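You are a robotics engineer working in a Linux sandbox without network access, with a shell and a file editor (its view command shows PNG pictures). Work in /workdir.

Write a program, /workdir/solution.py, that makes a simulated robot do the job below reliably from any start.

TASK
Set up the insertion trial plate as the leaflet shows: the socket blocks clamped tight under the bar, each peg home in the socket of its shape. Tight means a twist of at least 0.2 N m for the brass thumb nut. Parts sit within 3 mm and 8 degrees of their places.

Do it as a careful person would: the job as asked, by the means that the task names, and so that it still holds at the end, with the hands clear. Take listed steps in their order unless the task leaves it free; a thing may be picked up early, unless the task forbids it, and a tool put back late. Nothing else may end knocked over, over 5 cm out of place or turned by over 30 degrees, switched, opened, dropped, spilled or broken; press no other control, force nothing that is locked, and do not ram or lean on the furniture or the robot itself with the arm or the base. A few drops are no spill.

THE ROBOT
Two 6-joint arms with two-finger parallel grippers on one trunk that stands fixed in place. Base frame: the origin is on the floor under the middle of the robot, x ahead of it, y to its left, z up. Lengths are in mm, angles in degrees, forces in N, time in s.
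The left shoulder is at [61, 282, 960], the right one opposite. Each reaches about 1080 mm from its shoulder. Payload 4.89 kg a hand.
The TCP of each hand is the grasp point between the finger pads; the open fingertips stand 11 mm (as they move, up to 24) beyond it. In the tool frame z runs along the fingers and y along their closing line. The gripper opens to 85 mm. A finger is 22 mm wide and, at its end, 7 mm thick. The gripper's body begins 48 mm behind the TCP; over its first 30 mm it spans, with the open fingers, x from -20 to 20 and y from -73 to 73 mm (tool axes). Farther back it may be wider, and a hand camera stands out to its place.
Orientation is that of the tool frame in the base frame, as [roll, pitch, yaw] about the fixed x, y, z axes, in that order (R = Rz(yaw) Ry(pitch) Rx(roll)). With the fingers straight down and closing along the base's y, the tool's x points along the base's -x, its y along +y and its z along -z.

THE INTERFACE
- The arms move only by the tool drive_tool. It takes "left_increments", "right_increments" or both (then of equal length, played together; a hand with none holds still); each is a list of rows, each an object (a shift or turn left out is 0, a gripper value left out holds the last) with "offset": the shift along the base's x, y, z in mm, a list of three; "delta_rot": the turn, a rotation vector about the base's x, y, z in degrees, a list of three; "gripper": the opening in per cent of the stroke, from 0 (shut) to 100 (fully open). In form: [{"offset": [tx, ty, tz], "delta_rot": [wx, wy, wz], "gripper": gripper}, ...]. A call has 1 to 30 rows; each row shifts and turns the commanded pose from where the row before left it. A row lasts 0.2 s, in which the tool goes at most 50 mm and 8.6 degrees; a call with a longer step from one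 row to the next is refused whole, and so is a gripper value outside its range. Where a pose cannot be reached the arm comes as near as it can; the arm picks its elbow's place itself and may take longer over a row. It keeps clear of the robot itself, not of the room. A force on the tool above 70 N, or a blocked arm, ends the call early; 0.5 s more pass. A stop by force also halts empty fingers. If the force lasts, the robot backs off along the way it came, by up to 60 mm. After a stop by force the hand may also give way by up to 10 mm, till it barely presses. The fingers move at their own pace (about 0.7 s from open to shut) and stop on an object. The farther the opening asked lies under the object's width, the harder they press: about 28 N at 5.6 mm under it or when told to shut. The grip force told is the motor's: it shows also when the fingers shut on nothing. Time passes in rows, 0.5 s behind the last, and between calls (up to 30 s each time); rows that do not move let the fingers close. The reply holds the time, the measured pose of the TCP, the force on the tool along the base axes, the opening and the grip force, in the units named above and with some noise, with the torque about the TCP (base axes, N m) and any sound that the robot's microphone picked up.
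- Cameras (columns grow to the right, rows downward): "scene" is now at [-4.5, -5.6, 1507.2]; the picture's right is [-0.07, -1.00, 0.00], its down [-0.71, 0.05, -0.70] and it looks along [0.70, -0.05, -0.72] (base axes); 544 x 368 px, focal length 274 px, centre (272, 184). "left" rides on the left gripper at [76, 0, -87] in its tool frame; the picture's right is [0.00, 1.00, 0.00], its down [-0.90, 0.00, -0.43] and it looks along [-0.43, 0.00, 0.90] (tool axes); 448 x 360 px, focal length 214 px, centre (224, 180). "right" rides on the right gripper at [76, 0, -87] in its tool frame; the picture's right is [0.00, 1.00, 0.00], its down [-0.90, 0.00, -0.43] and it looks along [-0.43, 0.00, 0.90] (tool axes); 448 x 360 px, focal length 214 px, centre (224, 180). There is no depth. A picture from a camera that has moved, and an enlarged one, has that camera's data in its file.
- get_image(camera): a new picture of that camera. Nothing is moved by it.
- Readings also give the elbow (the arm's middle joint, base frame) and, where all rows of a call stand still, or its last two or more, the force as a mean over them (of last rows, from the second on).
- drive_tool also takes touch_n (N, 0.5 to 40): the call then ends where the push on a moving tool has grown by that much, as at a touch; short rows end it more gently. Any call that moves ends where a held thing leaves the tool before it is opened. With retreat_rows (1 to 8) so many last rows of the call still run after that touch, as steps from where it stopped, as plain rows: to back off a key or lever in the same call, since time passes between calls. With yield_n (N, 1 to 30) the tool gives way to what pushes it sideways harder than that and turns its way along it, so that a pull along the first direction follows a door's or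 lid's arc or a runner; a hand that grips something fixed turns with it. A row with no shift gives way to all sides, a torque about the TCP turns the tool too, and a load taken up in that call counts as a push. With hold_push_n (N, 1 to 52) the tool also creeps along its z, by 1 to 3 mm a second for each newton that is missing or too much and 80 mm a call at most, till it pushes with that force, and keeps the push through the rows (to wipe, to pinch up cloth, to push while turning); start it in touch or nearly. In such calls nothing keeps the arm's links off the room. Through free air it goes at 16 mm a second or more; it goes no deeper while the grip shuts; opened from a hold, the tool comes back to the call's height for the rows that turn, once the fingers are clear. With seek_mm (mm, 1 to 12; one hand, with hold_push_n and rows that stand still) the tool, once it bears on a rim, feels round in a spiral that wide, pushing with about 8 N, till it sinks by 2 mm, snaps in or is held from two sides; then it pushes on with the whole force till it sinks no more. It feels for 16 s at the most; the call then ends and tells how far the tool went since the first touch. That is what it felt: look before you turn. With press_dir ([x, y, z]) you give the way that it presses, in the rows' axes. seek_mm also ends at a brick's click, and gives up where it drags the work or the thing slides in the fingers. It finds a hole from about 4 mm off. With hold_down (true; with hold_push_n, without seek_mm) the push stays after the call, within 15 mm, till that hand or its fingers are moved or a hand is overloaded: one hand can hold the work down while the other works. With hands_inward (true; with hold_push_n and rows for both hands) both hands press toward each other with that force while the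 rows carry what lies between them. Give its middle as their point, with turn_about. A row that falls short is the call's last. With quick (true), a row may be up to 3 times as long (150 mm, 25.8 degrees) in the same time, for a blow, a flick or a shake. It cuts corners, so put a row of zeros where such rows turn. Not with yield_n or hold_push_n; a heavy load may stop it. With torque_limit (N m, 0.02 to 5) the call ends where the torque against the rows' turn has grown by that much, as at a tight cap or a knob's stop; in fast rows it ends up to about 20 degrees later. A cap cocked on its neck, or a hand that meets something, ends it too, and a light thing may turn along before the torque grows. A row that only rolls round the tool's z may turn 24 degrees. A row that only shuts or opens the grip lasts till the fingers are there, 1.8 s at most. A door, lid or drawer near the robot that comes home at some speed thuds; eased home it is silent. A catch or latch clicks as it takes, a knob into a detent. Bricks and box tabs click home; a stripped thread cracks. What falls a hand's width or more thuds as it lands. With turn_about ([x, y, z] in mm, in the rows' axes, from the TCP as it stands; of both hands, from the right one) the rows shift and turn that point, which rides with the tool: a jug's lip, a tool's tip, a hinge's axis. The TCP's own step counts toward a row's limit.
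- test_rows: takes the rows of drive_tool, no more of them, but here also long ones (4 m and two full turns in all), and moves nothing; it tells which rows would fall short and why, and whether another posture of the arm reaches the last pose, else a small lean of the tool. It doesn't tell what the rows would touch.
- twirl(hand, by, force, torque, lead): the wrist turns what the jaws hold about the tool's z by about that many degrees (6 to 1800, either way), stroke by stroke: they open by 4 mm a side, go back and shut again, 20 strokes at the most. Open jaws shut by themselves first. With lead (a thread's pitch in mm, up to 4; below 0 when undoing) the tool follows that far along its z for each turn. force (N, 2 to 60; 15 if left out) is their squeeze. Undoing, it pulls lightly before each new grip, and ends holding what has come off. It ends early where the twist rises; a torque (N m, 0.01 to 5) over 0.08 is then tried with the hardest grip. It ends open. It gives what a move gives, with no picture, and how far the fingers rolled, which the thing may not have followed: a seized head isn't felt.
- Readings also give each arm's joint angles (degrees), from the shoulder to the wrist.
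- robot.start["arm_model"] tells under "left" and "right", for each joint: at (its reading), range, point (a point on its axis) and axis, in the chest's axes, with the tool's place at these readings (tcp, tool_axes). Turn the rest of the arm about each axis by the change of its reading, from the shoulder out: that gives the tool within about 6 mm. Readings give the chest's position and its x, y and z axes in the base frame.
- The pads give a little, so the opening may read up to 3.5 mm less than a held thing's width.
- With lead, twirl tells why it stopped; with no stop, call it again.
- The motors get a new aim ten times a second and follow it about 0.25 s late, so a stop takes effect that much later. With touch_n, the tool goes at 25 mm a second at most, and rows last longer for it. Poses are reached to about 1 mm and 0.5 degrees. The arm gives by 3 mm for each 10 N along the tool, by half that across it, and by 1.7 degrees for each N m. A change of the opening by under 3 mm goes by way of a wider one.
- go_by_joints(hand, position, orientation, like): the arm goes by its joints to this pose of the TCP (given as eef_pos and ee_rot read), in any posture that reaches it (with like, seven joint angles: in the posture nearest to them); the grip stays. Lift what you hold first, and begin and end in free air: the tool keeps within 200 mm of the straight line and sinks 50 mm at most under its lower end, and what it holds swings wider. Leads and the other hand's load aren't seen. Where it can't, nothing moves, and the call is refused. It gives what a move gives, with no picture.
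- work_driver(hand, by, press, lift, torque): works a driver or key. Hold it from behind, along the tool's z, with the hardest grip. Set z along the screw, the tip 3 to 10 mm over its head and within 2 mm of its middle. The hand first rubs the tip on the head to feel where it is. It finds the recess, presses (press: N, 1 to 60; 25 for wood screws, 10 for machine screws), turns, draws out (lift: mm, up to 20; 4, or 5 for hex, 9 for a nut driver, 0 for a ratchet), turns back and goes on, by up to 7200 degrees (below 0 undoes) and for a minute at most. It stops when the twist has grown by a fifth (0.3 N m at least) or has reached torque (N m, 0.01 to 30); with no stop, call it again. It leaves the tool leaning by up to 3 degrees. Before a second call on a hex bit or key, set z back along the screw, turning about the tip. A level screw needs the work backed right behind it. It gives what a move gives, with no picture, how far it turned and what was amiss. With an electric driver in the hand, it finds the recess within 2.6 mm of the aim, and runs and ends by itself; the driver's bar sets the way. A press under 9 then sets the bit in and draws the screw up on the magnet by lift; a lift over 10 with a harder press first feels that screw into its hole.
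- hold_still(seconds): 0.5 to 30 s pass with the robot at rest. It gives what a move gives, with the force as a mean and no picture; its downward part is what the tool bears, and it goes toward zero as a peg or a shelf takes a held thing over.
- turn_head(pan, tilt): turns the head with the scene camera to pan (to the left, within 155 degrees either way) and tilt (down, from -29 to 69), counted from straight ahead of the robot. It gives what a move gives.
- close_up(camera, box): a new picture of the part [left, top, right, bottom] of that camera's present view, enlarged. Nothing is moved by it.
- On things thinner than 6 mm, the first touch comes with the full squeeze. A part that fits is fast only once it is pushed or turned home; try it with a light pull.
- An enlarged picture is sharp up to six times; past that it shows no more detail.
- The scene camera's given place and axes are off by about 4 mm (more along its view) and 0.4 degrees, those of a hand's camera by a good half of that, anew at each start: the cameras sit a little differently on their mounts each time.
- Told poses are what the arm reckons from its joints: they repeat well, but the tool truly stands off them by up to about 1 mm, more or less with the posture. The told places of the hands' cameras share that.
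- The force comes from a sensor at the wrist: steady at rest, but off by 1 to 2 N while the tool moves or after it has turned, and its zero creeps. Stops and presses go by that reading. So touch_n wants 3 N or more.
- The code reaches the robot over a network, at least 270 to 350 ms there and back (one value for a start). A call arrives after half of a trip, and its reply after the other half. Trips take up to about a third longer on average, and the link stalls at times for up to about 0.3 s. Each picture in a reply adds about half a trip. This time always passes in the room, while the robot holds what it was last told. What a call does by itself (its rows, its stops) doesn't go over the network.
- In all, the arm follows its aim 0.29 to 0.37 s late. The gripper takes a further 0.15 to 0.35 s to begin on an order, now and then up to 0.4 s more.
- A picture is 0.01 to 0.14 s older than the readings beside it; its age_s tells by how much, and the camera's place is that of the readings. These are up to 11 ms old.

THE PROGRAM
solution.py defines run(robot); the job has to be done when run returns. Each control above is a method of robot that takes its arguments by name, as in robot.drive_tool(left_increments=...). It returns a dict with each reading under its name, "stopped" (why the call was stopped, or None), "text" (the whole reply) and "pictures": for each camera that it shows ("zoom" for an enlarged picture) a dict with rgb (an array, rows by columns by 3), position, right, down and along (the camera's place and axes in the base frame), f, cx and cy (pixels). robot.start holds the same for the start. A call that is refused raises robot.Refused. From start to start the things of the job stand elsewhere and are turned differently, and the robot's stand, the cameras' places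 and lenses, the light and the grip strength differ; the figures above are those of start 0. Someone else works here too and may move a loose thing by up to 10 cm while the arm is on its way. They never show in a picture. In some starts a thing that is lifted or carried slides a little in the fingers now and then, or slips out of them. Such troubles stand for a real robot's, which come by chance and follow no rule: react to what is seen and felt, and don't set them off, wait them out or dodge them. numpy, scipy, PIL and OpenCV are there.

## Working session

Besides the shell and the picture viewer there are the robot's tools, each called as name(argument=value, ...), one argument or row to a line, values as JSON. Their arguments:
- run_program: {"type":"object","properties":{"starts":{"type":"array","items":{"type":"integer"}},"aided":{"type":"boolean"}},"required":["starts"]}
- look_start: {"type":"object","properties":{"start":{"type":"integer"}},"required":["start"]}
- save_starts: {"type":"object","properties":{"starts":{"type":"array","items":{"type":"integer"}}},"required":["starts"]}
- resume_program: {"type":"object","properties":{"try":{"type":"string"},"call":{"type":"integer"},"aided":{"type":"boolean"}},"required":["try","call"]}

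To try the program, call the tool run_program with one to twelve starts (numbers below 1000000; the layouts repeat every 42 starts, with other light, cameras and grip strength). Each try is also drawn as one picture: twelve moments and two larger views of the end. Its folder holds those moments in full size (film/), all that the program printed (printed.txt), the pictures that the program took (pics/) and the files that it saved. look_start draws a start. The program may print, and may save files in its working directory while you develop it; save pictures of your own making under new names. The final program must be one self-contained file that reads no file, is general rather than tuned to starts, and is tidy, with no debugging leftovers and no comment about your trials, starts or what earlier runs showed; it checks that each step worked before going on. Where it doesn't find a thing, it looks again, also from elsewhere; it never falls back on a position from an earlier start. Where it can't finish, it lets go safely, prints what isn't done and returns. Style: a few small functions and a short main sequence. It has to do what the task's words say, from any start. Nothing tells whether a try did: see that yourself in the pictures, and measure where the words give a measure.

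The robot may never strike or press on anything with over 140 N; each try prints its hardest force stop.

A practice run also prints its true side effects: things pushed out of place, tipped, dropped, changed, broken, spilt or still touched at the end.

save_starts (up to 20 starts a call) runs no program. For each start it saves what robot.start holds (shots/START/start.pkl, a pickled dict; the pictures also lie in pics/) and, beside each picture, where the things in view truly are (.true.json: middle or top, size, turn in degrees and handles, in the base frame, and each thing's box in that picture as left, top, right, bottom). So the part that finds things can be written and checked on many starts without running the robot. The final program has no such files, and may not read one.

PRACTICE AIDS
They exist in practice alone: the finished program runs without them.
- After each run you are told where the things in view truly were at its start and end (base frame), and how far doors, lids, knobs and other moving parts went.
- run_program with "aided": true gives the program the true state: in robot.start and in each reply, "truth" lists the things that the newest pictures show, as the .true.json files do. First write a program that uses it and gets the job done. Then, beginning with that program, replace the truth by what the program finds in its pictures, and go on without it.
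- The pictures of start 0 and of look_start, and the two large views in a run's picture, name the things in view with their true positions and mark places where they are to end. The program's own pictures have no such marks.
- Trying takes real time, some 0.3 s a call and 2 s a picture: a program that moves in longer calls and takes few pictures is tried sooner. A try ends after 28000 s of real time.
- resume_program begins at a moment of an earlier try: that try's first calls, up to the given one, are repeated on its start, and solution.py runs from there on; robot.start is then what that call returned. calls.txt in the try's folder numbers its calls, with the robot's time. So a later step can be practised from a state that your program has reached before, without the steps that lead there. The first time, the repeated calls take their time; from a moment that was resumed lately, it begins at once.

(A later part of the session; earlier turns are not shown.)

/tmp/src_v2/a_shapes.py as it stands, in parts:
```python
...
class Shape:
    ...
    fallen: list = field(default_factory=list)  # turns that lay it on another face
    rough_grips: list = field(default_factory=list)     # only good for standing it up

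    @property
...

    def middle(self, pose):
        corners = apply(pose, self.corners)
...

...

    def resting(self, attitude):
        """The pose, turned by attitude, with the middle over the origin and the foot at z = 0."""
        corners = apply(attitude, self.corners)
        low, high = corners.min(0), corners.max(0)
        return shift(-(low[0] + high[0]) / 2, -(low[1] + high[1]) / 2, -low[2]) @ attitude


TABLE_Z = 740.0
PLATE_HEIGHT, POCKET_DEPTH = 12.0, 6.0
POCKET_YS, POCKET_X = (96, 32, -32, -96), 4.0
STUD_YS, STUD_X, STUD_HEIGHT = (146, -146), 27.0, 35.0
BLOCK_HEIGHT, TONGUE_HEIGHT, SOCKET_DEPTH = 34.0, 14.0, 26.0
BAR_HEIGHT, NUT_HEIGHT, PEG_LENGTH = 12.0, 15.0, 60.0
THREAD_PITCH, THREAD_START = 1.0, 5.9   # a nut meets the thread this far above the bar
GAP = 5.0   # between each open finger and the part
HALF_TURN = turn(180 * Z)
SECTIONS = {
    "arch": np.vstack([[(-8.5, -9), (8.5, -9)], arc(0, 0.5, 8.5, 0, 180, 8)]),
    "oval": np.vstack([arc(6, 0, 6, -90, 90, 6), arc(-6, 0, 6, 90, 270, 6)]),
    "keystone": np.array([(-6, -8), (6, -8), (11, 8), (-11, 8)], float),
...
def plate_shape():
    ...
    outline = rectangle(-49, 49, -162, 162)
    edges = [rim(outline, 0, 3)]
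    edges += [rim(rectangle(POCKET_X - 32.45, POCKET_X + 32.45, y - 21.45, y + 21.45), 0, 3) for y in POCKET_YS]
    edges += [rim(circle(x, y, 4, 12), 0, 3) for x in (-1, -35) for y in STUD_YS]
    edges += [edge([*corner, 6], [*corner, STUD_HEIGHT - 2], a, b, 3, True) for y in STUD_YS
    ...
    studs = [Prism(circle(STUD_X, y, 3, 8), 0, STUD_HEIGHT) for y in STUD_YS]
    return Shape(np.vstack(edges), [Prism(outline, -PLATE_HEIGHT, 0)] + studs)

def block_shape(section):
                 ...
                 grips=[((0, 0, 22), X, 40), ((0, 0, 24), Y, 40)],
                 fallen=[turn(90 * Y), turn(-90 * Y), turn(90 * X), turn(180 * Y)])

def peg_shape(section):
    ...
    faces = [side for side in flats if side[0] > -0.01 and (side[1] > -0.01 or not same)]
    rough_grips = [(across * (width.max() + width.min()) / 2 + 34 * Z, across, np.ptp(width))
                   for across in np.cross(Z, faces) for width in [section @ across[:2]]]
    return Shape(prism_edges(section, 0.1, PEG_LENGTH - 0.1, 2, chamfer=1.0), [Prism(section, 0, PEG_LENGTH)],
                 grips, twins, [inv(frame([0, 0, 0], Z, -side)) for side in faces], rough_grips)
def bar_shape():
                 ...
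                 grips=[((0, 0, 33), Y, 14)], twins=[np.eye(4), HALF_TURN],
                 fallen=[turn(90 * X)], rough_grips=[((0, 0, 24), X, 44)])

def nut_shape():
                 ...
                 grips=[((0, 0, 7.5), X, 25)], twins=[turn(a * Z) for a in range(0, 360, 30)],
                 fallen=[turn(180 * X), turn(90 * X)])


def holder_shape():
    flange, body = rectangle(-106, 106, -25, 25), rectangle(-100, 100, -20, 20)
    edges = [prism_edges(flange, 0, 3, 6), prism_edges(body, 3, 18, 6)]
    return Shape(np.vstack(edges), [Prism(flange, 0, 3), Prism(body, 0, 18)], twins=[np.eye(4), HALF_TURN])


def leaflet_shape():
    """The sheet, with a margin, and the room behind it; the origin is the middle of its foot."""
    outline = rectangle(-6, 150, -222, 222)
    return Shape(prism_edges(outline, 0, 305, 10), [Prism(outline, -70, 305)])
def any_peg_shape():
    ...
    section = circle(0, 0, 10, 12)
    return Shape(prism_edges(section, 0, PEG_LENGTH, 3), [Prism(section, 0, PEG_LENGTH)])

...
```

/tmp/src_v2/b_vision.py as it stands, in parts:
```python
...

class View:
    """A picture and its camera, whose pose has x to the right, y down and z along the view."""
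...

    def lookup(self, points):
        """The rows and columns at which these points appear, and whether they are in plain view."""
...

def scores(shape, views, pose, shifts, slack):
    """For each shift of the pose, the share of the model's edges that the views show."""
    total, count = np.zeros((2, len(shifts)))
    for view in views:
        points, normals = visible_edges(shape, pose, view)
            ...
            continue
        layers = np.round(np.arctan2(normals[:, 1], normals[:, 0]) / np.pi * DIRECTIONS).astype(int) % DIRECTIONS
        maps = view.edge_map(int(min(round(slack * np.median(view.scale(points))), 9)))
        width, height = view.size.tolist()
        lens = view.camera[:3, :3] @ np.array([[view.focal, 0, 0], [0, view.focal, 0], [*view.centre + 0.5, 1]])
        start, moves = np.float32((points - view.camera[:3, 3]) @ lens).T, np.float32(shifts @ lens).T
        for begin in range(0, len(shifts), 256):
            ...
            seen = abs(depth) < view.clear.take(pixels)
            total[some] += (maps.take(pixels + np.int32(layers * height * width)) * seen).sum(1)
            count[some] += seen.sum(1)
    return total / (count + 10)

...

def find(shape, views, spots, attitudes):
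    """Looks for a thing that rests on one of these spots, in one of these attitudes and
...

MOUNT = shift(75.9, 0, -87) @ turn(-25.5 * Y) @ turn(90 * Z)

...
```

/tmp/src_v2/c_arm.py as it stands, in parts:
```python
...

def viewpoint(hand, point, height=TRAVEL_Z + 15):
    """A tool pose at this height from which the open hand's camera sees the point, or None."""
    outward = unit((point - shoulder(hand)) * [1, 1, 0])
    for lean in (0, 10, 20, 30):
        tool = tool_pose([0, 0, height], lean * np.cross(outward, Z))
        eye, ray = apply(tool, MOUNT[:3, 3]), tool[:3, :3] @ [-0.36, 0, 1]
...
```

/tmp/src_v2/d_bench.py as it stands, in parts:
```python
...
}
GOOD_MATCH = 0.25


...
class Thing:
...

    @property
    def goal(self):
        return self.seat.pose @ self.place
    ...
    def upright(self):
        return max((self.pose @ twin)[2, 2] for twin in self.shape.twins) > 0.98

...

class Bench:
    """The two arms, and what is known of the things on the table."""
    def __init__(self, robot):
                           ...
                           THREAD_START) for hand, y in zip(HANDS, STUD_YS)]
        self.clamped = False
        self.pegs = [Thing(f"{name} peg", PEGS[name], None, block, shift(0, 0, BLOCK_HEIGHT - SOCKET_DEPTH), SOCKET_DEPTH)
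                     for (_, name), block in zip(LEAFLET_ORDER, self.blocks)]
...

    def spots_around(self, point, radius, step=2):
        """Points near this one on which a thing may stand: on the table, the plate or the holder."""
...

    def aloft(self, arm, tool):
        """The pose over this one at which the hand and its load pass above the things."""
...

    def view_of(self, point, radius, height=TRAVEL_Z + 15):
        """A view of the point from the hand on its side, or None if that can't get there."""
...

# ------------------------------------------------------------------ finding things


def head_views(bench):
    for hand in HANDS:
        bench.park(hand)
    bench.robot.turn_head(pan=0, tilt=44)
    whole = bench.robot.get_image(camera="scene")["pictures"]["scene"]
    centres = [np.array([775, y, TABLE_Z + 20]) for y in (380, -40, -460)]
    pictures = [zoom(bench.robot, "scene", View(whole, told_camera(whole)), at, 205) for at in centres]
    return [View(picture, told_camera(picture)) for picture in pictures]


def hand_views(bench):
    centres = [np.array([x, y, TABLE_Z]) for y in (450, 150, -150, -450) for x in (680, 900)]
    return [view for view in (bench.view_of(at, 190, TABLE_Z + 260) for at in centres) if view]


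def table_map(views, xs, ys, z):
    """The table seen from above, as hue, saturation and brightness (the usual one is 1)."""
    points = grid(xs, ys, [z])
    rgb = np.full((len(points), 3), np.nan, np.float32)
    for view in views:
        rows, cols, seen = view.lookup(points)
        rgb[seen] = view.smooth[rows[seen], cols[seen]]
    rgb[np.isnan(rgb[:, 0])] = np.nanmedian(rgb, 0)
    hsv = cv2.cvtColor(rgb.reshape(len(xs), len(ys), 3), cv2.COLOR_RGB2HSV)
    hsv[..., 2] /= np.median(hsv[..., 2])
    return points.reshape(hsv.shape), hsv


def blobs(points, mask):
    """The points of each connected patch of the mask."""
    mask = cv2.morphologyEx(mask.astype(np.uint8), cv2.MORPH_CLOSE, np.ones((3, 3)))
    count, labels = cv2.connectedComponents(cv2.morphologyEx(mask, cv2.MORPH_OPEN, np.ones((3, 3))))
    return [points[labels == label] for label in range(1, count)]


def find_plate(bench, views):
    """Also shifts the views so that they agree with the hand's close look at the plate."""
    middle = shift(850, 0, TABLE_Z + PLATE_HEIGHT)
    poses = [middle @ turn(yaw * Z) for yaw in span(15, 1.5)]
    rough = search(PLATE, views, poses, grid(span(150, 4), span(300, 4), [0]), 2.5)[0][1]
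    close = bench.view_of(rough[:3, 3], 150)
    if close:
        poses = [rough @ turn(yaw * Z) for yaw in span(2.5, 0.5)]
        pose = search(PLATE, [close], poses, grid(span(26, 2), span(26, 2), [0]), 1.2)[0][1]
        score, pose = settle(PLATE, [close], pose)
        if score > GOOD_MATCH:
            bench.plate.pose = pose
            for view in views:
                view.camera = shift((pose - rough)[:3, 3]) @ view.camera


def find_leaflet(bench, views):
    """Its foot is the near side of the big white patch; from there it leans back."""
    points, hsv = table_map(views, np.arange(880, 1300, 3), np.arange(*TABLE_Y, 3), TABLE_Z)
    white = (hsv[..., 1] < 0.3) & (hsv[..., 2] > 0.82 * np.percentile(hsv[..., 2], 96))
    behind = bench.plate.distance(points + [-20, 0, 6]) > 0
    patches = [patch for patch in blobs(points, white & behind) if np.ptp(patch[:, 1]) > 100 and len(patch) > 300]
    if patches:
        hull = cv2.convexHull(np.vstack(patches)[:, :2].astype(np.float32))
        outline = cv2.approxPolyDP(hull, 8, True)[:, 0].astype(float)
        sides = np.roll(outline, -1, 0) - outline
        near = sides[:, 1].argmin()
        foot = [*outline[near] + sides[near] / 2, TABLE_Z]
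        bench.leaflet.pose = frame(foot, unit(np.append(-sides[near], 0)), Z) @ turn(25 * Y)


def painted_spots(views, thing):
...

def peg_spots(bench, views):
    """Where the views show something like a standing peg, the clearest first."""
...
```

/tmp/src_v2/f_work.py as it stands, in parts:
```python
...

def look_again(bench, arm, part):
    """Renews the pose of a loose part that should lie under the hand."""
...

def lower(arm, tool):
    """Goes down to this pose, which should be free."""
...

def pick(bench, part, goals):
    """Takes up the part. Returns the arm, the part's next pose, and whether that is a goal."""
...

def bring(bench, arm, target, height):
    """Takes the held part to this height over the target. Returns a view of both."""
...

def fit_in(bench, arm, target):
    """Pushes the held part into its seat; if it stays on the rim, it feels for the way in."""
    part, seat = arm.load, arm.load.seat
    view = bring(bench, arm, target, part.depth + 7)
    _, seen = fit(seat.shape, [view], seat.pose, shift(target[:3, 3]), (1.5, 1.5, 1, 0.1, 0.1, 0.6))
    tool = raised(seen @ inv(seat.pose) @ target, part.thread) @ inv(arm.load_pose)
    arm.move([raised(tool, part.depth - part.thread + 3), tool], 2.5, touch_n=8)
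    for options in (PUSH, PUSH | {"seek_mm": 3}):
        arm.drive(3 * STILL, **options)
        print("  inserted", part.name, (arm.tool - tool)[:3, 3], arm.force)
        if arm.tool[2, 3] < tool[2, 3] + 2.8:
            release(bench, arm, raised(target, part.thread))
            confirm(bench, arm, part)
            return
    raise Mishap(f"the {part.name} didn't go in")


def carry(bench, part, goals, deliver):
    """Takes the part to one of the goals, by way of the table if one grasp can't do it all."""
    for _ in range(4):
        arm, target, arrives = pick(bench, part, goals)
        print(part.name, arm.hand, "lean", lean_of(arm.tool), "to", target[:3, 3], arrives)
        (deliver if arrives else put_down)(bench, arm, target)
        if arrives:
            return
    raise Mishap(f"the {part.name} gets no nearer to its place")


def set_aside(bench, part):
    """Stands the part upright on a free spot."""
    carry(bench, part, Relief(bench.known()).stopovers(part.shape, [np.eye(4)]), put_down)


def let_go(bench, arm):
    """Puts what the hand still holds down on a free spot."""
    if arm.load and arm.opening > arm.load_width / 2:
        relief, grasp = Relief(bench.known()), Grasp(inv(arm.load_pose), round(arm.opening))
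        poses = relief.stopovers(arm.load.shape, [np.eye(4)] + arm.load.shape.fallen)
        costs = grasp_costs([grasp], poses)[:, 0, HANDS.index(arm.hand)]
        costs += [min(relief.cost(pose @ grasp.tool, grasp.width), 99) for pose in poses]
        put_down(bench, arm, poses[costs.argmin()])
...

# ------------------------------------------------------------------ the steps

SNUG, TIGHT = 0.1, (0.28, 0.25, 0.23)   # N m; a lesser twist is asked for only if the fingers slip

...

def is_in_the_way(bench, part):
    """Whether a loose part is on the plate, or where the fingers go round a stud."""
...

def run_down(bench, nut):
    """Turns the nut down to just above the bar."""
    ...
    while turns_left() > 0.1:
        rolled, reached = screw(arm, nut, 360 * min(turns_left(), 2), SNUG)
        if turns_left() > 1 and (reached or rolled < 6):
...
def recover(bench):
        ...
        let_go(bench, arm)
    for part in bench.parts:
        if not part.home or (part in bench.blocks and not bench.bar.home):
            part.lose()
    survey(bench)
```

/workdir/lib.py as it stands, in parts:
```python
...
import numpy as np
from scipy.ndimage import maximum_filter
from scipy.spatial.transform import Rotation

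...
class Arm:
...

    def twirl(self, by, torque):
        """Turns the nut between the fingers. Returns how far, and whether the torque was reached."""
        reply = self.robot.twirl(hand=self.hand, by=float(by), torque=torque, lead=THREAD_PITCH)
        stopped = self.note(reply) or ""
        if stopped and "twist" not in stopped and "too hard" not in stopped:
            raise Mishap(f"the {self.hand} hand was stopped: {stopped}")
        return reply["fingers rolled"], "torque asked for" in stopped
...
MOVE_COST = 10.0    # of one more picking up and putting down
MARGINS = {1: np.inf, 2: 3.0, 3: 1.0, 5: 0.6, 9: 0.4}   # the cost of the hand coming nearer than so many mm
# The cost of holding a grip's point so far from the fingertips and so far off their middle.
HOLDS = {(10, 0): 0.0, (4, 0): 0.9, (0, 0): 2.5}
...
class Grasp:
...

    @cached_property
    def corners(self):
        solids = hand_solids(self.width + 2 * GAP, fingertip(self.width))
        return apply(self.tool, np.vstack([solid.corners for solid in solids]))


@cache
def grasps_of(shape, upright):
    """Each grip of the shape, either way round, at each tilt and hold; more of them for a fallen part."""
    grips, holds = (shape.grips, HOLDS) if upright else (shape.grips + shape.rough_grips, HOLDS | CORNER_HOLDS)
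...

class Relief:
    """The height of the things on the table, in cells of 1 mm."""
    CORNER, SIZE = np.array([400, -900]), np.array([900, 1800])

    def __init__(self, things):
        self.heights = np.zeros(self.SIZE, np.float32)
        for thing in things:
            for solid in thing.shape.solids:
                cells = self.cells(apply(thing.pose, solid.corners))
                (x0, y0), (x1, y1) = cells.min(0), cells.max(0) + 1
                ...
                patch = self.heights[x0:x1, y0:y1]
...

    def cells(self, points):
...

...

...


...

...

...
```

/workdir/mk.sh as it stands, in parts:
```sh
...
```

```bash
cd /workdir && python - <<'E'
import re
def sub(path, old, new, count=1):
    s=open(path).read(); assert old in s, (path, old[:60]); open(path,'w').write(s.replace(old,new,count))
def between(path, a, b, new):
    s=open(path).read(); i=s.index(a); j=s.index(b,i) if b else len(s); open(path,'w').write(s[:i]+new+s[j:])
A='src/a_shapes.py'
sub(A,"""    rough_grips: list = field(default_factory=list)     # only good for standing it up
""","""    rough_grips: list = field(default_factory=list)     # only good for moving it on the table
    pockets: list = field(default_factory=list)         # (outline, height of the floor)
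""")
sub(A,"""    def middle(self, pose):""","""    @cached_property
    def hull(self):
        \"\"\"Some points all over it.\"\"\"
        return np.vstack([self.corners, self.edges[::len(self.edges) // 80 + 1, :3]])

    def middle(self, pose):""")
between(A,"    def resting(self, attitude):","\n\nTABLE_Z",'''    def resting(self, attitude):
        """The pose, turned by attitude, with the middle over the origin and the foot at z = 0."""
        corners = apply(attitude, self.corners)
        low, high = corners.min(0), corners.max(0)
        return shift(-(low[0] + high[0]) / 2, -(low[1] + high[1]) / 2, -low[2]) @ attitude

    @cached_property
    def propped(self):
        """Turns that tilt it every way in which it may lie against something, about 20 degrees apart."""
        ups, length = [], np.ptp(self.corners, axis=0)
        for polar in range(0, 181, 20):
            ring = circle(0, 0, 1, max(4, round(18 * np.sin(np.radians(polar)) / 4) * 4))
            for way in unit(ring):
                attitude = turn(polar * np.append(way, 0))
                if (abs(attitude[2, :3]) @ length < 100 and
                        all((up @ twin)[2, :3] @ attitude[2, :3] < 0.98 for up in ups for twin in self.twins)):
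                    ups.append(attitude)
        return ups
''')
sub(A,"""    edges = [rim(outline, 0, 3)]
    edges += [rim(rectangle(POCKET_X - 32.45, POCKET_X + 32.45, y - 21.45, y + 21.45), 0, 3) for y in POCKET_YS]
""","""    pockets = [rectangle(POCKET_X - 32.45, POCKET_X + 32.45, y - 21.45, y + 21.45) for y in POCKET_YS]
    edges = [rim(loop, 0, 3) for loop in [outline] + pockets]
""")
sub(A,"""[Prism(outline, -PLATE_HEIGHT, 0)] + studs)""","""[Prism(outline, -PLATE_HEIGHT, 0)] + studs,
                 pockets=[(pocket, -POCKET_DEPTH) for pocket in pockets])""")
sub(A,"""                 fallen=[turn(90 * Y), turn(-90 * Y), turn(90 * X), turn(180 * Y)])""",
"""                 fallen=[turn(90 * Y), turn(-90 * Y), turn(90 * X), turn(180 * Y)],
                 rough_grips=[((0, 0, 17), Z, 34), ((0, 11, 8), Y, 62), ((0, 28, 8), X, 40)])""")
between(A,"    rough_grips = [(across *","    return Shape(prism_edges(section, 0.1","""    rough_grips = [(across * (width.max() + width.min()) / 2 + z * Z, across, np.ptp(width))
                   for across in np.cross(Z, faces) for width in [section @ across[:2]] for z in (34, 50)]
    rough_grips.append((PEG_LENGTH / 2 * Z, Z, PEG_LENGTH))
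""")
sub(A,"rough_grips=[((0, 0, 24), X, 44)])","rough_grips=[((0, 0, 24), X, 44), ((0, 0, 20), Z, 40)])")
sub(A,"""                 fallen=[turn(180 * X), turn(90 * X)])""","""                 fallen=[turn(180 * X), turn(90 * X)], rough_grips=[((0, 0, 7.5), Z, NUT_HEIGHT)])""")
between(A,"def holder_shape","def leaflet_shape",'''def holder_shape():
    flange, body = rectangle(-106, 106, -25, 25), rectangle(-100, 100, -20, 20)
    pockets = [rectangle(x - 15, x + 15, -15, 15) for x in (-75, -25, 25, 75)]
    edges = [prism_edges(flange, 0, 3, 6), prism_edges(body, 3, 18, 6)] + [rim(pocket, 18, 6) for pocket in pockets]
    return Shape(np.vstack(edges), [Prism(flange, 0, 3), Prism(body, 0, 18)], twins=[np.eye(4), HALF_TURN],
                 pockets=[(pocket, 4) for pocket in pockets])


''')
sub(A,"""    return Shape(prism_edges(section, 0, PEG_LENGTH, 3), [Prism(section, 0, PEG_LENGTH)])""",
"""    return Shape(prism_edges(section, 0, PEG_LENGTH, 3), [Prism(section, 0, PEG_LENGTH)],
                 fallen=[turn(yaw * Z) @ turn(90 * X) for yaw in range(0, 180, 12)])""")

B='src/b_vision.py'
sub(B,'''    def lookup(self, points):''','''    def explain(self, shape, pose):
        """Rubs out the edges of a thing that is known, so that they aren't taken for another's."""
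        points, normals = visible_edges(shape, pose, self)
        halves = normals[:, ::-1] * [3, -3] * self.scale(points)[:, None]
        lines = np.clip(self.project(points)[:, None] + halves[:, None] * [[-1], [1]], -FAR, FAR).round().astype(np.int32)
        self.maps = {0: self.edge_map(0)}
        for index, layer in enumerate(self.maps[0]):
            some = ((direction_of(normals) - index + 2) % DIRECTIONS <= 4) & self.lookup(points)[2]
            cv2.polylines(layer, lines[some], False, 0, int(5 + self.scale(pose[:3, 3]).clip(0, 4)))

    def lookup(self, points):''')
sub(B,'''class View:''','''def direction_of(normals):
    return np.round(np.arctan2(normals[:, 1], normals[:, 0]) / np.pi * DIRECTIONS).astype(int) % DIRECTIONS


class View:''')
sub(B,"        layers = np.round(np.arctan2(normals[:, 1], normals[:, 0]) / np.pi * DIRECTIONS).astype(int) % DIRECTIONS\n","")
sub(B,"np.int32(layers * height * width)","layers")
sub(B,"        width, height = view.size.tolist()\n","        width, height = view.size.tolist()\n        layers = np.int32(direction_of(normals) * height * width)\n")
sub(B,"""    total, count = np.zeros((2, len(shifts)))
""","""    total, count, least = np.zeros((3, len(shifts)))
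""")
sub(B,"""    return total / (count + 10)""","""        least = np.maximum(least, needed * len(points))
    return total / (np.maximum(count, least) + 10)""")
sub(B,'''def scores(shape, views, pose, shifts, slack):
    """For each shift of the pose, the share of the model's edges that the views show."""''','''def scores(shape, views, pose, shifts, slack, needed=0.4):
    """For each shift of the pose, the share of the model's edges that the views show. Hidden edges
    don't count, so long as the needed share is in plain view."""''')
between(B,"def find(shape, views, spots, attitudes):","MOUNT = shift",'''def rough_poses(shape, views, relief, spots, attitudes, slack):
    """Some different poses, best first, in which the views may show a thing that rests on one
    of these spots, in one of these attitudes and turned any way about the vertical."""
    found, centre = [], spots.mean(0)
    for attitude in attitudes:
        rest, alike = shape.resting(attitude), shape.symmetry(attitude)
        step = min(np.degrees(1.8 * slack / shape.radius(rest)), 7 * slack)
        for yaw in np.arange(0, 360 / alike, step) if alike < 9 else [0]:
            pose = turn(yaw * Z) @ rest
            shifts = relief.rests(apply(pose, shape.hull), spots) - centre
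            found += search(shape, views, [shift(centre) @ pose], shifts, slack)
    distinct = []
    for _, pose in sorted(found, key=first, reverse=True)[:100]:
        if all(angle_between(shape.nearest_twin(pose, other), other) > 12 * slack for other in distinct):
            distinct.append(pose)
        if len(distinct) == 12:
            break
    return distinct


def find(shape, views, relief, spots, attitudes):
    """Looks for a thing that rests in one of these attitudes. Returns (match, pose)."""
    poses = rough_poses(shape, views, relief, spots, attitudes, 1.2)[:4]
    return max((settle(shape, views, pose) for pose in poses), key=first)


def nudge(shape, views, pose, slack):
    """The best pose close to this one, as (score, pose)."""
    arms = [np.linalg.norm(np.cross(axis, shape.corners - shape.middle(np.eye(4))), axis=1).max() for axis in (X, Y, Z)]
    turns = grid(*(np.degrees([-slack / arm, 0, slack / arm]) for arm in arms)) @ pose[:3, :3].T
    poses = [turn_about(pose, rotvec, shape.middle(pose)) for rotvec in turns]
    return search(shape, views, poses, grid(*3 * [span(slack, slack / 2)]), slack / 1.5)[0]


def find_propped(shape, views, relief, spots, like):
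    """Looks for a thing that lies tilted in any way. Returns (match, pose)."""
    poses = [like] + rough_poses(shape, views, relief, spots[::3], shape.propped, 2.8)
    for slack, kept in ((4, 13), (3, 9), (3, 7), (2, 5), (2, 4), (1.2, 3), (1.2, 3), (0.7, 3), (0.7, 2)):
        found = sorted((nudge(shape, views, pose, slack) for pose in poses), key=first, reverse=True)
        poses = [pose for _, pose in found[:kept]]
    poses = [refine(shape, views, pose, shift(shape.middle(pose)), [1] * 6) for pose in poses]
    return max(((match(shape, views, pose), pose) for pose in poses), key=first)


''')

C='src/c_arm.py'
sub(C,"def viewpoint(hand, point, height=TRAVEL_Z + 15):","def viewpoint(hand, point, height, yaw):")
sub(C,"    for lean in (0, 10, 20, 30):\n        tool = tool_pose([0, 0, height], lean * np.cross(outward, Z))","    for lean in (0, 10, 20, 30, 40):\n        tool = tool_pose([0, 0, height], lean * np.cross(outward, Z), yaw)")
E
sed -n 1,5p tools/t_fall.py >/dev/null; cat tools/t_fall.py tools/t_plan.py
```

```text
from d import *
class R: pass
r=R(); r.start=pickle.load(open('/workdir/shots/0/start.pkl','rb'))
rng=np.random.default_rng(1)
for k in [int(a) for a in sys.argv[2:]]:
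    b=Bench(r); p=b.parts[k]
    t0=time.time(); n=len(grasps_of(p.shape,False)); print(p.name,n,'grasps %.0fs'%(time.time()-t0))
    for ai,att in enumerate(p.shape.fallen):
        out=[];t0=time.time()
        for i in range(int(sys.argv[1])):
            b.plate.pose=shift(rng.choice([840,890]),rng.choice([-150,-50,50]),752); b.leaflet.pose=shift(1050,0,740)@turn(25*Y)
            while True:
                p.pose=shift(rng.uniform(600,980),rng.uniform(-500,450),740)@turn(rng.uniform(0,360)*Z)@p.shape.resting(att)
                if min(t.distance(apply(p.pose,p.shape.edges[:,:3])).min() for t in (b.plate,b.leaflet))>8: break
            txt='';at=p.middle[:2].round()
            for j in range(5):
                m=plan_move(b,p,Relief(b.known()).stopovers(p.shape,[np.eye(4)]))
                if m is None: txt+='NONE%s'%at;break
                txt+='%s%.0f/%.0f(%.1f)'%(m[0][0],np.linalg.norm(lean_of(p.pose@m[1].tool)),np.linalg.norm(lean_of(m[2]@m[1].tool)),m[1].cost);p.pose=m[2]
                if m[3]: break
            out.append(txt)
        print(' ',p.name,ai,' '.join(out),'%.0fs'%((time.time()-t0)/len(out)))
from d import *
class R: pass
import lib; lib.GOOD_MATCH=0
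data=[d for d in pickle.load(open('/tmp/fits.pkl','rb'))]
for s,L in logs():
    if len(sys.argv)>1 and s not in sys.argv[1:]: continue
    V=[View(e['pic'],told_camera(e['pic'])) for e in L if e['tag']=='survey']
    T=[e for e in L if e['tag']=='scene'][0]['truth']
    r=R(); r.start=pickle.load(open('/workdir/shots/0/start.pkl','rb'))
    b=Bench(r); b.view_of=lambda *a:V[1]; find_plate(b,V); find_leaflet(b,V)
    lt=[t for e in L if isinstance(e['truth'],list) for t in e['truth'] if t['name']=='leaflet'][0]
    foot=apply(shift(lt['centre'])@turn(lt['yaw']*Z),[0,-96.5,-133])
    nuts=list(b.nuts)
    for t in sorted(T,key=lambda t:-t['centre'][1]):
        n=t['name'].split()
        th=b.holder if 'holder' in n else nuts.pop(0) if 'nut' in n else b.bar if 'bar' in n else [p for p in b.parts if p.name.startswith(n[0])][0]
        th.pose=shift(t['centre'])@turn(t['yaw']*Z)@shift(-(th.shape.corners.min(0)+th.shape.corners.max(0))/2)
    t0=time.time();out=[]
    for p in b.parts:
        if p.pose is None: continue
        txt=p.name[:3]+':'
        for i in range(4):
            m=plan_move(b,p,[p.goal@w for w in p.shape.twins])
            if m is None: txt+='NONE';break
            txt+='%s%.0f '%(m[0][0],np.linalg.norm(lean_of(m[2]@m[1].tool)));p.pose=m[2]
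            if m[3]: break
        p.pose=p.goal; out.append(txt)
    print(s,(b.leaflet.pose[:2,3]-foot[:2]).round(),''.join(out),'%.0fs'%(time.time()-t0))
```

```bash
cd /workdir && cat > tools/ed.py <<'E'
def sub(path, old, new, count=1):
    s=open(path).read(); assert old in s, (path, old[:60]); open(path,'w').write(s.replace(old,new,count))
def between(path, a, b, new):
    s=open(path).read(); i=s.index(a); j=s.index(b,i) if b else len(s); open(path,'w').write(s[:i]+new+s[j:])
A,B,C,D,E,F,G=['/workdir/src/%s.py'%n for n in 'a_shapes b_vision c_arm d_bench e_plan f_work g_main'.split()]
E
python - <<'E'
import sys; sys.path.insert(0,'tools')
from ed import *
sub(A,"from scipy.ndimage import maximum_filter\n","")
sub(A,"""((0, 28, 8), X, 40)])""","""((0, 28, 8), X, 40)],
                 pockets=[(grown(section, 1.38), BLOCK_HEIGHT - SOCKET_DEPTH)])""")
sub(B,"relief, spots[::3], shape.propped","relief, spots, shape.propped")
sub(B,"    found, centre = [], spots.mean(0)\n","    found, centre = [], spots.mean(0)\n")
sub(B,'''def rough_poses(''','''def spots_around(point, radius, step=2):
    return grid(point[0] + span(radius, step), point[1] + span(radius, step), [TABLE_Z])


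def rough_poses(''')

between(D,"class Bench:","class Bench:",'''class Relief:
    """The height of the things on the table, in cells of 1 mm."""
    CORNER, SIZE = np.array([400, -900]), np.array([900, 1800])

    def __init__(self, things):
        self.heights = np.zeros(self.SIZE, np.float32)
        for thing in things:
            for solid in thing.shape.solids:
                cells = self.cells(apply(thing.pose, solid.corners))
                (x0, y0), (x1, y1) = cells.min(0), cells.max(0) + 1
                feet = grid(np.arange(x0, x1), np.arange(y0, y1), [TABLE_Z]) + [*self.CORNER, 0]
                enter, leave = solid.crossing(*(apply(inv(thing.pose), feet + z * Z) for z in (0, 500)))
                patch = self.heights[x0:x1, y0:y1]
                patch[:] = np.maximum(patch, ((TABLE_Z + 500 * leave) * (enter < leave)).reshape(patch.shape))
            for outline, floor in thing.shape.pockets * thing.upright:
                corners = apply(thing.pose, Prism(outline, floor, floor).corners[:len(outline)])
                self.fill(self.heights, corners, corners[:, 2].mean())

    def cells(self, points):
        return np.clip(points[..., :2] - self.CORNER + 0.5, 0, self.SIZE - 1).astype(np.int32)

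    def fill(self, layer, corners, value):
        return cv2.fillConvexPoly(layer, self.cells(corners)[:, ::-1].copy(), float(value))

    def read(self, layer, points):
        return layer.take(self.cells(points) @ [self.SIZE[1], 1])

    @cached_property
    def ground(self):
        return np.maximum(cv2.erode(self.heights, disc(2)), TABLE_Z)

    @cached_property
    def padded(self):
        return {margin: cv2.dilate(self.heights, disc(margin)) + margin for margin in MARGINS}

    def rests(self, points, spots):
        """Where, over each spot, the origin of a body with these points comes to rest."""
        heights = self.read(self.ground, spots[:, None, :2] + points[:, :2]) - points[:, 2]
        return np.column_stack([spots[:, :2], heights.max(1)])

    def cost(self, tool, width):
        """The cost of the hand coming as near to the things as it does at this pose."""
        points = apply(tool, hand_points(width))
        cells = self.cells(points) @ [self.SIZE[1], 1]
        return sum(cost for margin, cost in MARGINS.items() if (points[:, 2] < self.padded[margin].take(cells)).any())


''')
sub(D,"GOOD_MATCH = 0.25\n","GOOD_MATCH, SURE_MATCH = 0.25, 0.45\nMARGINS = {1: np.inf, 2: 3.0, 3: 1.0, 5: 0.6, 9: 0.4}   # the cost of the hand coming nearer than so many mm\n")
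sub(D,"return max((self.pose @ twin)[2, 2] for twin in self.shape.twins) > 0.98","return any((self.pose @ twin)[2, 2] > 0.98 for twin in self.shape.twins)")
sub(D,"        self.clamped = False\n","        self.clamped, self.mat = False, None    # mat: the corners of the work surface\n")
between(D,"    def spots_around(self","    def aloft(","")
between(D,"    def view_of(self","# ------------------------------------------------------------------ finding",'''    def views_of(self, point, radius, height=TRAVEL_Z + 15, yaws=(-65, 0, 65)):
        """Views of the point from the hand on its side, so far as that can get there."""
        hand = HANDS[int(point[1] < 0)]
        tools = [tool for tool in (viewpoint(hand, point, height, yaw) for yaw in yaws) if tool is not None]
        return [self.go_over(hand, tool).look(point, radius, self.known(self.plate, self.holder)) for tool in tools]

    def explain(self, views):
        for view, thing in product(views, self.known(self.leaflet)):
            view.explain(thing.shape, thing.pose)


''')
between(D,"def head_views","def blobs",'''def head_views(bench):
    for hand in HANDS:
        bench.park(hand)
    bench.robot.turn_head(pan=0, tilt=44)
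    whole = bench.robot.get_image(camera="scene")["pictures"]["scene"]
    centres = [np.array([775, y, TABLE_Z + 20]) for y in (380, -40, -460)]
    pictures = [zoom(bench.robot, "scene", View(whole, told_camera(whole)), at, 205) for at in centres]
    return [View(picture, told_camera(picture)) for picture in pictures]


def hand_views(bench):
    centres = [np.array([x, y, TABLE_Z]) for y in (450, 150, -150, -450) for x in (700, 920)]
    return [view for at in centres for view in bench.views_of(at, 190, TABLE_Z + 260, [0])]


def near_views(bench):
    """Views of the places around which things were lost."""
    centres = []
    for thing in bench.missing():
        if thing.last is not None and all(np.linalg.norm((thing.last[:3, 3] - at)[:2]) > 90 for at in centres):
            centres.append(np.append(thing.last[:2, 3], TABLE_Z))
    return [view for at in centres for view in bench.views_of(at, 190, TABLE_Z + 230)]


def table_map(views, xs, ys, z):
    """The table seen from above, as hue, saturation and brightness (the usual one is 1); NaN where unseen."""
    points = grid(xs, ys, [z])
    rgb = np.full((len(points), 3), np.nan, np.float32)
    for view in views:
        rows, cols, seen = view.lookup(points)
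        rgb[seen] = view.smooth[rows[seen], cols[seen]]
    hsv = cv2.cvtColor(np.nan_to_num(rgb)[None], cv2.COLOR_RGB2HSV)[0] + 0 * rgb
    hsv[:, 2] /= np.nanmedian(hsv[:, 2])
    return points.reshape(len(xs), len(ys), 3), hsv.reshape(len(xs), len(ys), 3)


''')
between(D,"def find_plate","def find_leaflet",'''def find_plate(bench, views):
    middle = shift(850, 0, TABLE_Z + PLATE_HEIGHT)
    poses = [middle @ turn(yaw * Z) for yaw in span(15, 1.5)]
    rough = search(PLATE, views, poses, grid(span(150, 4), span(300, 4), [0]), 2.5)[0][1]
    close = bench.views_of(rough[:3, 3], 150, yaws=[0])
    if close:
        poses = [rough @ turn(yaw * Z) for yaw in span(2.5, 0.5)]
        pose = search(PLATE, close, poses, grid(span(26, 2), span(26, 2), [0]), 1.2)[0][1]
        score, pose = settle(PLATE, close, pose)
        if score > GOOD_MATCH:
            bench.plate.pose = pose


def align(views, plate):
    """Shifts the views so that they show the plate where the hand's close look has found it."""
    seen = search(PLATE, views, [plate.pose], grid(span(26, 1), span(26, 1), [0]), 1.2)[0][1]
    for view in views:
        view.camera = shift((plate.pose - seen)[:3, 3]) @ view.camera


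def find_mat(bench, views):
    """It is the big patch of the most usual colour."""
    points, hsv = table_map(views, np.arange(480, TABLE_X[1], 4), np.arange(*TABLE_Y, 4), TABLE_Z)
    tint = hsv[..., 1:2] * np.stack([np.cos(np.radians(hsv[..., 0])), np.sin(np.radians(hsv[..., 0]))], -1)
    usual = np.nanmedian(tint[points[..., 0] > 650], 0)
    alike = (np.linalg.norm(tint - usual, axis=2) < 0.35 * np.linalg.norm(usual)) & (hsv[..., 2] > 0.6)
    patch = max(blobs(points, alike), key=len)
    bench.mat = cv2.convexHull(patch[:, :2].astype(np.float32))[:, 0]


''')
sub(D,"np.percentile(hsv[..., 2], 96)","np.nanpercentile(hsv[..., 2], 96)")
between(D,"def peg_spots",None,'''def peg_spots(bench, views, attitudes):
    """Where the views show something like a peg in one of these attitudes, the clearest first."""
    relief, found = Relief(bench.known()), []
    bench.explain(views)
    for centre in grid(np.arange(*TABLE_X, 45), np.arange(*TABLE_Y, 45), [TABLE_Z]):
        showing = [view for view in views if view.lookup(centre[None] + 10 * Z)[2].all()]
        for pose in [ANY_PEG.resting(attitude) for attitude in attitudes if showing]:
            shifts = relief.rests(apply(pose, ANY_PEG.hull[::3]), spots_around(centre, 21, 3)) - centre
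            found += search(ANY_PEG, showing, [shift(centre) @ pose], shifts, 2)
    spots = []
    for _, pose in sorted(found, key=first, reverse=True)[:400]:
        if all(np.linalg.norm((ANY_PEG.middle(pose) - spot)[:2]) > 28 for spot in spots):
            spots.append(ANY_PEG.middle(pose))
    return spots


def unclaimed(bench, spots, margin):
    """Those spots at which no known part is."""
    others = bench.known(bench.plate, bench.holder)
    return [spot for spot in spots if all(other.distance(spot) > margin for other in others)]


def inspect(bench, things, spot):
    """Takes a close look at the spot. The thing that it shows best, if any, gets its pose."""
    size = max(thing.shape.radius(np.eye(4)) for thing in things)
    views = bench.views_of(spot, min(size + 42, 170))
    if not views:
        return
    bench.explain(views)
    relief, radius, found = Relief(bench.known()), 20 + size / 10, []
    for thing in things:
        may_lie = thing.last is not None
        attitudes = [np.eye(4)] + thing.shape.fallen * may_lie
        score, pose = find(thing.shape, views, relief, spots_around(spot, radius), attitudes)
        found.append((score, pose, thing))
        if may_lie and score < SURE_MATCH:
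            score, pose = find_propped(thing.shape, views, relief, spots_around(spot, radius, 4), pose)
            found.append((score - 0.06, pose, thing))
    score, pose, thing = max(found, key=first)
    if score > GOOD_MATCH:
        thing.pose = pose


def find_parts(bench, views):
    """Looks closely at the spots where these views may show the missing things."""
    for thing in bench.missing():
        for spot in unclaimed(bench, painted_spots(views, thing), 3)[:4] if thing.paint else []:
            if thing.pose is None:
                inspect(bench, [thing], spot)
    if pegs := bench.missing(bench.pegs):
        may_lie = any(peg.last is not None for peg in pegs)
        spots = peg_spots(bench, views, [np.eye(4)] + ANY_PEG.fallen * may_lie)
        for spot in unclaimed(bench, spots, 0)[:len(pegs) + 3]:
            if bench.missing(pegs) and unclaimed(bench, [spot], 0):
                inspect(bench, bench.missing(pegs), spot)


def look_where_last(bench, thing):
    views = bench.views_of(thing.shape.middle(thing.last), min(thing.shape.radius(thing.last) + 42, 170), yaws=[0])
    bench.explain(views)
    score, pose = settle(thing.shape, views, thing.last) if views else (0, None)
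    if score > 1.4 * GOOD_MATCH:
        thing.pose = pose


def survey(bench):
    """Finds the missing things: where they last were, else near there, else from the head, else from the hands."""
    lost = [thing for thing in bench.missing() if thing.last is not None]
    for thing in sorted(lost, key=lambda thing: thing.last[1, 3]):
        look_where_last(bench, thing)
    for take_views in (near_views, head_views, hand_views):
        views = take_views(bench) if bench.missing(bench.parts) else []
        if views and bench.plate.pose is None:
            find_plate(bench, views)
        if views and bench.plate.pose is not None:
            if take_views is head_views:
                align(views, bench.plate)
            if bench.mat is None:
                find_mat(bench, views)
                find_leaflet(bench, views)
            find_parts(bench, views)
''')
sub(D,'''    def aloft(''','''    def missing(self, among=None):
        return [thing for thing in among or [self.holder] + self.parts if thing.pose is None]

    def aloft(''')

sub(E,"MARGINS = {1: np.inf, 2: 3.0, 3: 1.0, 5: 0.6, 9: 0.4}   # the cost of the hand coming nearer than so many mm\n","")
between(E,"@cache\ndef grasps_of","def grasp_costs",'''@cache
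def grasps_of(shape, rough):
    """Each grip of the shape, either way round, at each tilt and hold; with rough, also the less sure ones."""
    grips, holds = (shape.grips + shape.rough_grips, HOLDS | CORNER_HOLDS) if rough else (shape.grips, HOLDS)
    tilts = np.array([4, 8, 12, *range(17, 180, 7)])
    grasps = {}
    for (number, (point, closing, width)), side, tilt in product(enumerate(grips), (1, -1), [0, *tilts, *-tilts, 180]):
        axes = frame(point, side * closing, apply(turn(tilt * closing), X if closing[2] else -Z))
        for (depth, aside), cost in holds.items():
            tool = axes @ shift(aside, 0, depth - fingertip(width))
            points = apply(tool, hand_points(width))
            if all(solid.distance(points[abs(points).max(1) < 170]).min() > 1.5 for solid in shape.solids):
                for twin in shape.twins:
                    grasp = Grasp(twin @ tool, width, cost + (number >= len(shape.grips)))
                    grasps[tuple(np.round(grasp.tool, 1).flat)] = grasp
    return list(grasps.values())


def stopovers(bench, shape, attitudes):
    """Poses on free parts of the mat, well away from its edge, in which a part can be put down for a while."""
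    relief = Relief(bench.known())
    mat = cv2.erode(relief.fill(np.zeros(relief.SIZE, np.uint8), bench.mat, 1), disc(20))
    room = cv2.distanceTransform(mat * (relief.heights == 0), cv2.DIST_L2, 5)
    spots, poses = grid(np.arange(620, 881, 15), span(510, 15), [TABLE_Z]), []
    for attitude, yaw in product(attitudes, range(0, 360, 30)):
        pose = shift(3 * Z * (attitude[2, 2] < 0.5)) @ turn(yaw * Z) @ shape.resting(attitude)
        gap = relief.read(room, spots[:, None] + apply(pose, shape.hull)).min(1)
        worth = np.where(gap > 12, np.minimum(gap, 70) - abs(spots - [680, 0, TABLE_Z]).sum(1) / 10, -np.inf)
        for _ in range(6):
            if np.isfinite(worth.max()):
                spot = spots[worth.argmax()]
                poses.append(shift(spot) @ pose)
                worth[np.linalg.norm(spots - spot, axis=1) < 90] = -np.inf
    return poses


''')
sub(E,"""        _, closing, along = (up[:3] @ held[:, :3, :3]).T
        lean, gap = np.degrees(np.arccos(np.clip(-along, -1, 1))), (corners @ up[:3]).min(1) + up[3] - TABLE_Z
""","""        lean = np.degrees(np.arccos(np.clip(-held[:, :3, 2] @ up[:3], -1, 1)))
        gap = (corners @ up[:3]).min(1) + up[3] - TABLE_Z
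""")
sub(E,"(lean < 56) & (abs(closing) < 0.1)","lean < 56")
sub(E,"def plan_move(bench, part, goals):","def plan_move(bench, part, goals, rough):")
sub(E,"grasps_of(part.shape, part.upright)","grasps_of(part.shape, rough)")
sub(E,"relief.stopovers(part.shape, [np.eye(4)]","stopovers(bench, part.shape, [np.eye(4)]")

between(F,"def look_again","def lower",'''def accept(part, found, least):
    score, pose = found
    if score < least:
        part.lose()
        raise Mishap(f"the {part.name} isn't where it should be")
    part.pose = part.shape.nearest_twin(pose, part.pose)


def look_again(bench, arm, part):
    """Renews the pose of a loose part that should lie under the hand."""
    views = [look_at(arm, part, part.pose, 22, bench.known(part))]
    attitude = shift(-part.pose[:3, 3]) @ part.pose
    score, pose = find(part.shape, views, Relief(bench.known(part)), spots_around(part.middle, 10), [attitude])
    accept(part, max(settle(part.shape, views, part.pose), (score - 0.03, pose), key=first), GOOD_MATCH)


def confirm(bench, arm, part):
    """Renews the pose of a part that should be just where it is thought to be."""
    views = [look_at(arm, part, part.pose, 12, bench.known(part))]
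    accept(part, settle(part.shape, views, part.pose), 0.7 * GOOD_MATCH)


''')
between(F,"def pick","def bring",'''def pick(bench, part, goals, rough):
    """Takes up the part. Returns the arm, the part's next pose, and whether that is a goal."""
    for _ in range(3):
        planned, move = part.pose, plan_move(bench, part, goals, rough)
        if move is None:
            raise Mishap(f"no grasp takes the {part.name} where it has to go")
        hand, grasp, target, arrives = move
        arm = bench.go_over(hand, part.pose @ grasp.tool)
        look_again(bench, arm, part)
        if part.is_near(planned, 3, 4):
            break
    arm.set_opening(grasp.width + 2 * GAP)
    lower(arm, raised(part.pose @ grasp.tool, 32))
    confirm(bench, arm, part)
    lower(arm, part.pose @ grasp.tool)
    arm.set_opening(0)
    if not -(11 if rough else 4.5) < arm.opening - grasp.width < (6 if rough else 2.5):
        arm.set_opening(grasp.width + 2 * GAP)
        raise Mishap(f"the fingers missed the {part.name}")
    arm.load, arm.load_pose, arm.load_width = part, inv(grasp.tool), arm.opening
    part.lose()
    return arm, target, arrives


def check_hold(bench, arm):
    """Renews the pose of the held part in the fingers, where it may have slid. Returns the view."""
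    part, expected = arm.load, arm.tool @ arm.load_pose
    view = look_at(arm, part, expected, 25, bench.known(part.seat))
    expected, closing = arm.tool @ arm.load_pose, arm.tool[:3, 1]
    pads = frame(apply(arm.tool, 12 * Z), closing, unit(Z - closing[2] * closing))
    same = fit(part.shape, [view], expected, pads, (1.2, 0.6, 0.1, 0.4, 1.2, 0.4))
    slid = fit(part.shape, [view], expected, pads, (9, 0.6, 9, 0.4, 14, 0.4))
    score, pose = slid if slid[0] > same[0] + 0.06 else same
    if score > 0.7 * GOOD_MATCH:
        arm.load_pose = inv(arm.tool) @ pose
    view.cover(part.shape.solids, arm.tool @ arm.load_pose)
    return view


''')
between(F,"def fit_in","# ------------------------------------------------------------------ the steps",'''def fit_in(bench, arm, target):
    """Pushes the held part into its seat; if it stays on the rim, it feels for the way in."""
    part, seat = arm.load, arm.load.seat
    view = bring(bench, arm, target, part.depth + 7)
    _, seen = fit(seat.shape, [view], seat.pose, shift(target[:3, 3]), (1.5, 1.5, 0.1, 0.1, 0.1, 0.6))
    tool = raised(seen @ inv(seat.pose) @ target, part.thread) @ inv(arm.load_pose)
    arm.move([raised(tool, part.depth - part.thread + 3), tool], 2.5, touch_n=8)
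    arm.drive(3 * STILL, **PUSH)
    print("  inserted", part.name, (arm.tool - tool)[:3, 3], arm.force)
    if arm.tool[2, 3] > tool[2, 3] + 1.8:
        arm.drive(3 * STILL, **PUSH, seek_mm=3)
        print("  inserted after seek", part.name, (arm.tool - tool)[:3, 3], arm.force)
    if arm.tool[2, 3] > tool[2, 3] + min(0.55 * (part.depth - part.thread), 7):
        raise Mishap(f"the {part.name} didn't go in")
    release(bench, arm, raised(target, part.thread))
    confirm(bench, arm, part)


def carry(bench, part, goals, deliver):
    """Takes the part to one of the goals, by way of the table if one grasp can't do it all."""
    for _ in range(4):
        arm, target, arrives = pick(bench, part, goals, rough=deliver is put_down)
        print(part.name, arm.hand, "lean", lean_of(arm.tool), "to", target[:3, 3], arrives)
        (deliver if arrives else put_down)(bench, arm, target)
        if arrives:
            return
    raise Mishap(f"the {part.name} gets no nearer to its place")


def set_aside(bench, part):
    """Stands the part upright on a free spot. Loose parts that leave no room for the hand go first."""
    neighbours = sorted(bench.loose(), key=lambda other: other.distance(apply(part.pose, part.shape.hull)).min())
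    for other in [part] + [other for other in neighbours if other is not part][:3]:
        goals = stopovers(bench, other.shape, [np.eye(4)])
        if plan_move(bench, other, goals, rough=True):
            return carry(bench, other, goals, put_down)
    raise Mishap(f"the hands can't get at the {part.name}")


def let_go(bench, arm):
    """Puts what the hand still holds down on a free spot, or notes where it has fallen."""
    if arm.load and arm.opening > arm.load_width / 2:
        relief, grasp = Relief(bench.known()), Grasp(inv(arm.load_pose), round(arm.opening))
        poses = stopovers(bench, arm.load.shape, [np.eye(4)] + arm.load.shape.fallen)
        costs = grasp_costs([grasp], poses)[:, 0, HANDS.index(arm.hand)]
        costs += [min(relief.cost(pose @ grasp.tool, grasp.width), 99) for pose in poses]
        put_down(bench, arm, poses[costs.argmin()])
    elif arm.load:
        way = (arm.tool - arm.load.last)[:3, 3] * [1, 1, 0]
        arm.load.last = shift(unit(way) * max(0, np.linalg.norm(way) - 70)) @ arm.load.last
    arm.load = None


''')
sub(D,'''    def aloft(''','''    def loose(self):
        return [part for part in self.parts if part.pose is not None and not part.home]

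    def aloft(''')
between(F,"def is_in_the_way","def run_down",'''def is_in_the_way(bench, other, part):
    """Whether that other part lies where this one, or the fingers, have to go."""
    points = apply(other.pose, other.shape.hull)
    near_goal = min(solid.distance(apply(inv(part.goal), points) * [1, 1, 0] + 6 * Z).min() for solid in part.shape.solids)
    return near_goal < (26 if part in bench.nuts else 4)


def install(bench, part):
    """One step nearer: clears the part's place, stands it where it can be gripped, or fits it."""
    goals = [part.goal @ twin for twin in part.shape.twins]
    in_the_way = [other for other in bench.loose() if other is not part and is_in_the_way(bench, other, part)]
    if in_the_way or not part.upright or not plan_move(bench, part, goals, rough=False):
        return set_aside(bench, (in_the_way + [part])[0])
    carry(bench, part, goals, fit_in)
    if not part.home:
        raise Mishap(f"the {part.name} doesn't sit right")


def grip_on(hand, nut):
    """The tool's pose round the nut, as upright as the arm's reach allows."""
    outward = unit((nut.middle - shoulder(hand)) * [1, 1, 0])
    for lean in range(16):
        tool = tool_pose(nut.pose[:3, 3] + 10 * Z, lean * np.cross(outward, Z)) @ shift(0, 0, 6.5 - lean / 3 - fingertip(25))
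        if reachable(hand, raised(tool, nut.goal[2, 3] + nut.thread - nut.pose[2, 3])):
            break
    return tool


def reach_for_nut(bench, nut):
    hand = HANDS[int(nut.middle[1] < 0)]
    arm = bench.go_over(hand, grip_on(hand, nut))
    arm.set_opening(25 + 2 * GAP)
    lower(arm, raised(grip_on(hand, nut), 25))
    confirm(bench, arm, nut)
    return arm


def screw(arm, nut, by, torque):
    """Turns the nut on by so many degrees or till the torque. Returns how far, and whether it was reached."""
    lower(arm, grip_on(arm.hand, nut))
    rolled, stopped = arm.twirl(by, torque)
    nut.pose = raised(nut.pose, -min(THREAD_PITCH * rolled / 360, nut.pose[2, 3] - nut.goal[2, 3]))
    if stopped and "twist" not in stopped and "too hard" not in stopped:
        raise Mishap(f"the {arm.hand} hand was stopped: {stopped}")
    return rolled, "torque asked for" in stopped


''')
sub(F,"360 * min(turns_left(), 2), SNUG","360 * min(turns_left(), 1), SNUG")
between(C,"    def twirl(","    @property\n    def solids",'''    def twirl(self, by, torque):
        """Turns the nut between the fingers. Returns how far, and why it stopped early."""
        reply = self.robot.twirl(hand=self.hand, by=float(by), torque=torque, lead=THREAD_PITCH)
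        return reply.get("fingers rolled", 0), self.note(reply) or ""

''')
sub(F,"""    for part in bench.parts:
        if not part.home or (part in bench.blocks and not bench.bar.home):
            part.lose()
""","""    for thing in [bench.holder] + bench.loose() + bench.blocks * (not bench.bar.home):
        thing.lose()
""")
E
cat > src/g_main.py <<'E'


def run(robot):
    bench = Bench(robot)
    for hand in HANDS:
        calibrate(bench, hand)
    step, patience = next_step, PATIENCE
    while (to_do := undone(bench)) and patience:
        try:
            step(bench)
            step = next_step
        except Mishap as mishap:
            print("MISHAP", mishap)
            step = recover
        patience = PATIENCE if len(undone(bench)) < len(to_do) and step is next_step else patience - 1
    for hand in HANDS:
        bench.park(hand)
    print("NOT DONE" if undone(bench) else "ALL DONE", [name for name, _ in undone(bench)])
E
sed -i 's/^SNUG, TIGHT = /PATIENCE = 14   # so many tries in a row may bring the job no further\nSNUG, TIGHT = /' src/f_work.py; ./mk.sh
cat > tools/t_mat.py <<'E'
from d import *
def head(L):
    if isinstance(L[0],dict): return [View(e['pic'],told_camera(e['pic'])) for e in L if e['tag']=='survey']
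    P=[e for e in L if e[2]['camera']=='scene'][1:4]
    return [View(p,told_camera(p)) for e in P for p in e[3].values()]
class R: pass
r=R(); r.start=pickle.load(open('/workdir/shots/0/start.pkl','rb'))
for s,L in [*logs('runs/019_*'),*logs('runs/020_*'),*logs('runs/009_*')]:
    V=head(L); b=Bench(r); b.views_of=lambda *a,**k:[V[1]]
    import lib; lib.GOOD_MATCH=0; find_plate(b,V); find_mat(b,V); m=b.mat-b.plate.pose[:2,3]
    print(s,m.min(0).round(),m.max(0).round(),end=' | ')
E
cd tools; OMP_NUM_THREADS=1 python t_mat.py
```

```text
84 [-225. -596.] [263. 596.] | 85 [-224. -597.] [260. 595.] | 86 [-225. -598.] [267. 530.] | 87 [-228. -602.] [248. 606.] | 88 [-229. -571.] [207. 597.] | 89 [-227. -590.] [257. 598.] | 90 [-230. -601.] [250. 587.] | 91 [-229. -600.] [259. 604.] | 44 [-225. -601.] [259. 531.] | 46 [-226. -568.] [210. 600.] | 47 [-224. -598.] [252. 598.] | 48 [-227. -595.] [261. 581.] | 51 [-226. -600.] [210. 600.] | 52 [-227. -600.] [261. 540.] | 43 [-227. -602.] [253. 606.] | 44 [-225. -601.] [259. 531.] | 45 [-230. -594.] [258. 602.] | 46 [-230. -567.] [210. 601.] | 47 [-224. -598.] [252. 598.] | 48 [-226. -595.] [262. 581.] | 49 [-229. -608.] [255. 604.] | 50 [-227. -604.] [253. 604.] | 51 [-226. -600.] [210. 600.] | 52 [-227. -600.] [261. 540.] | 53 [-228. -598.] [256. 586.] | 54 [-228. -599.] [264. 597.] | 
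```

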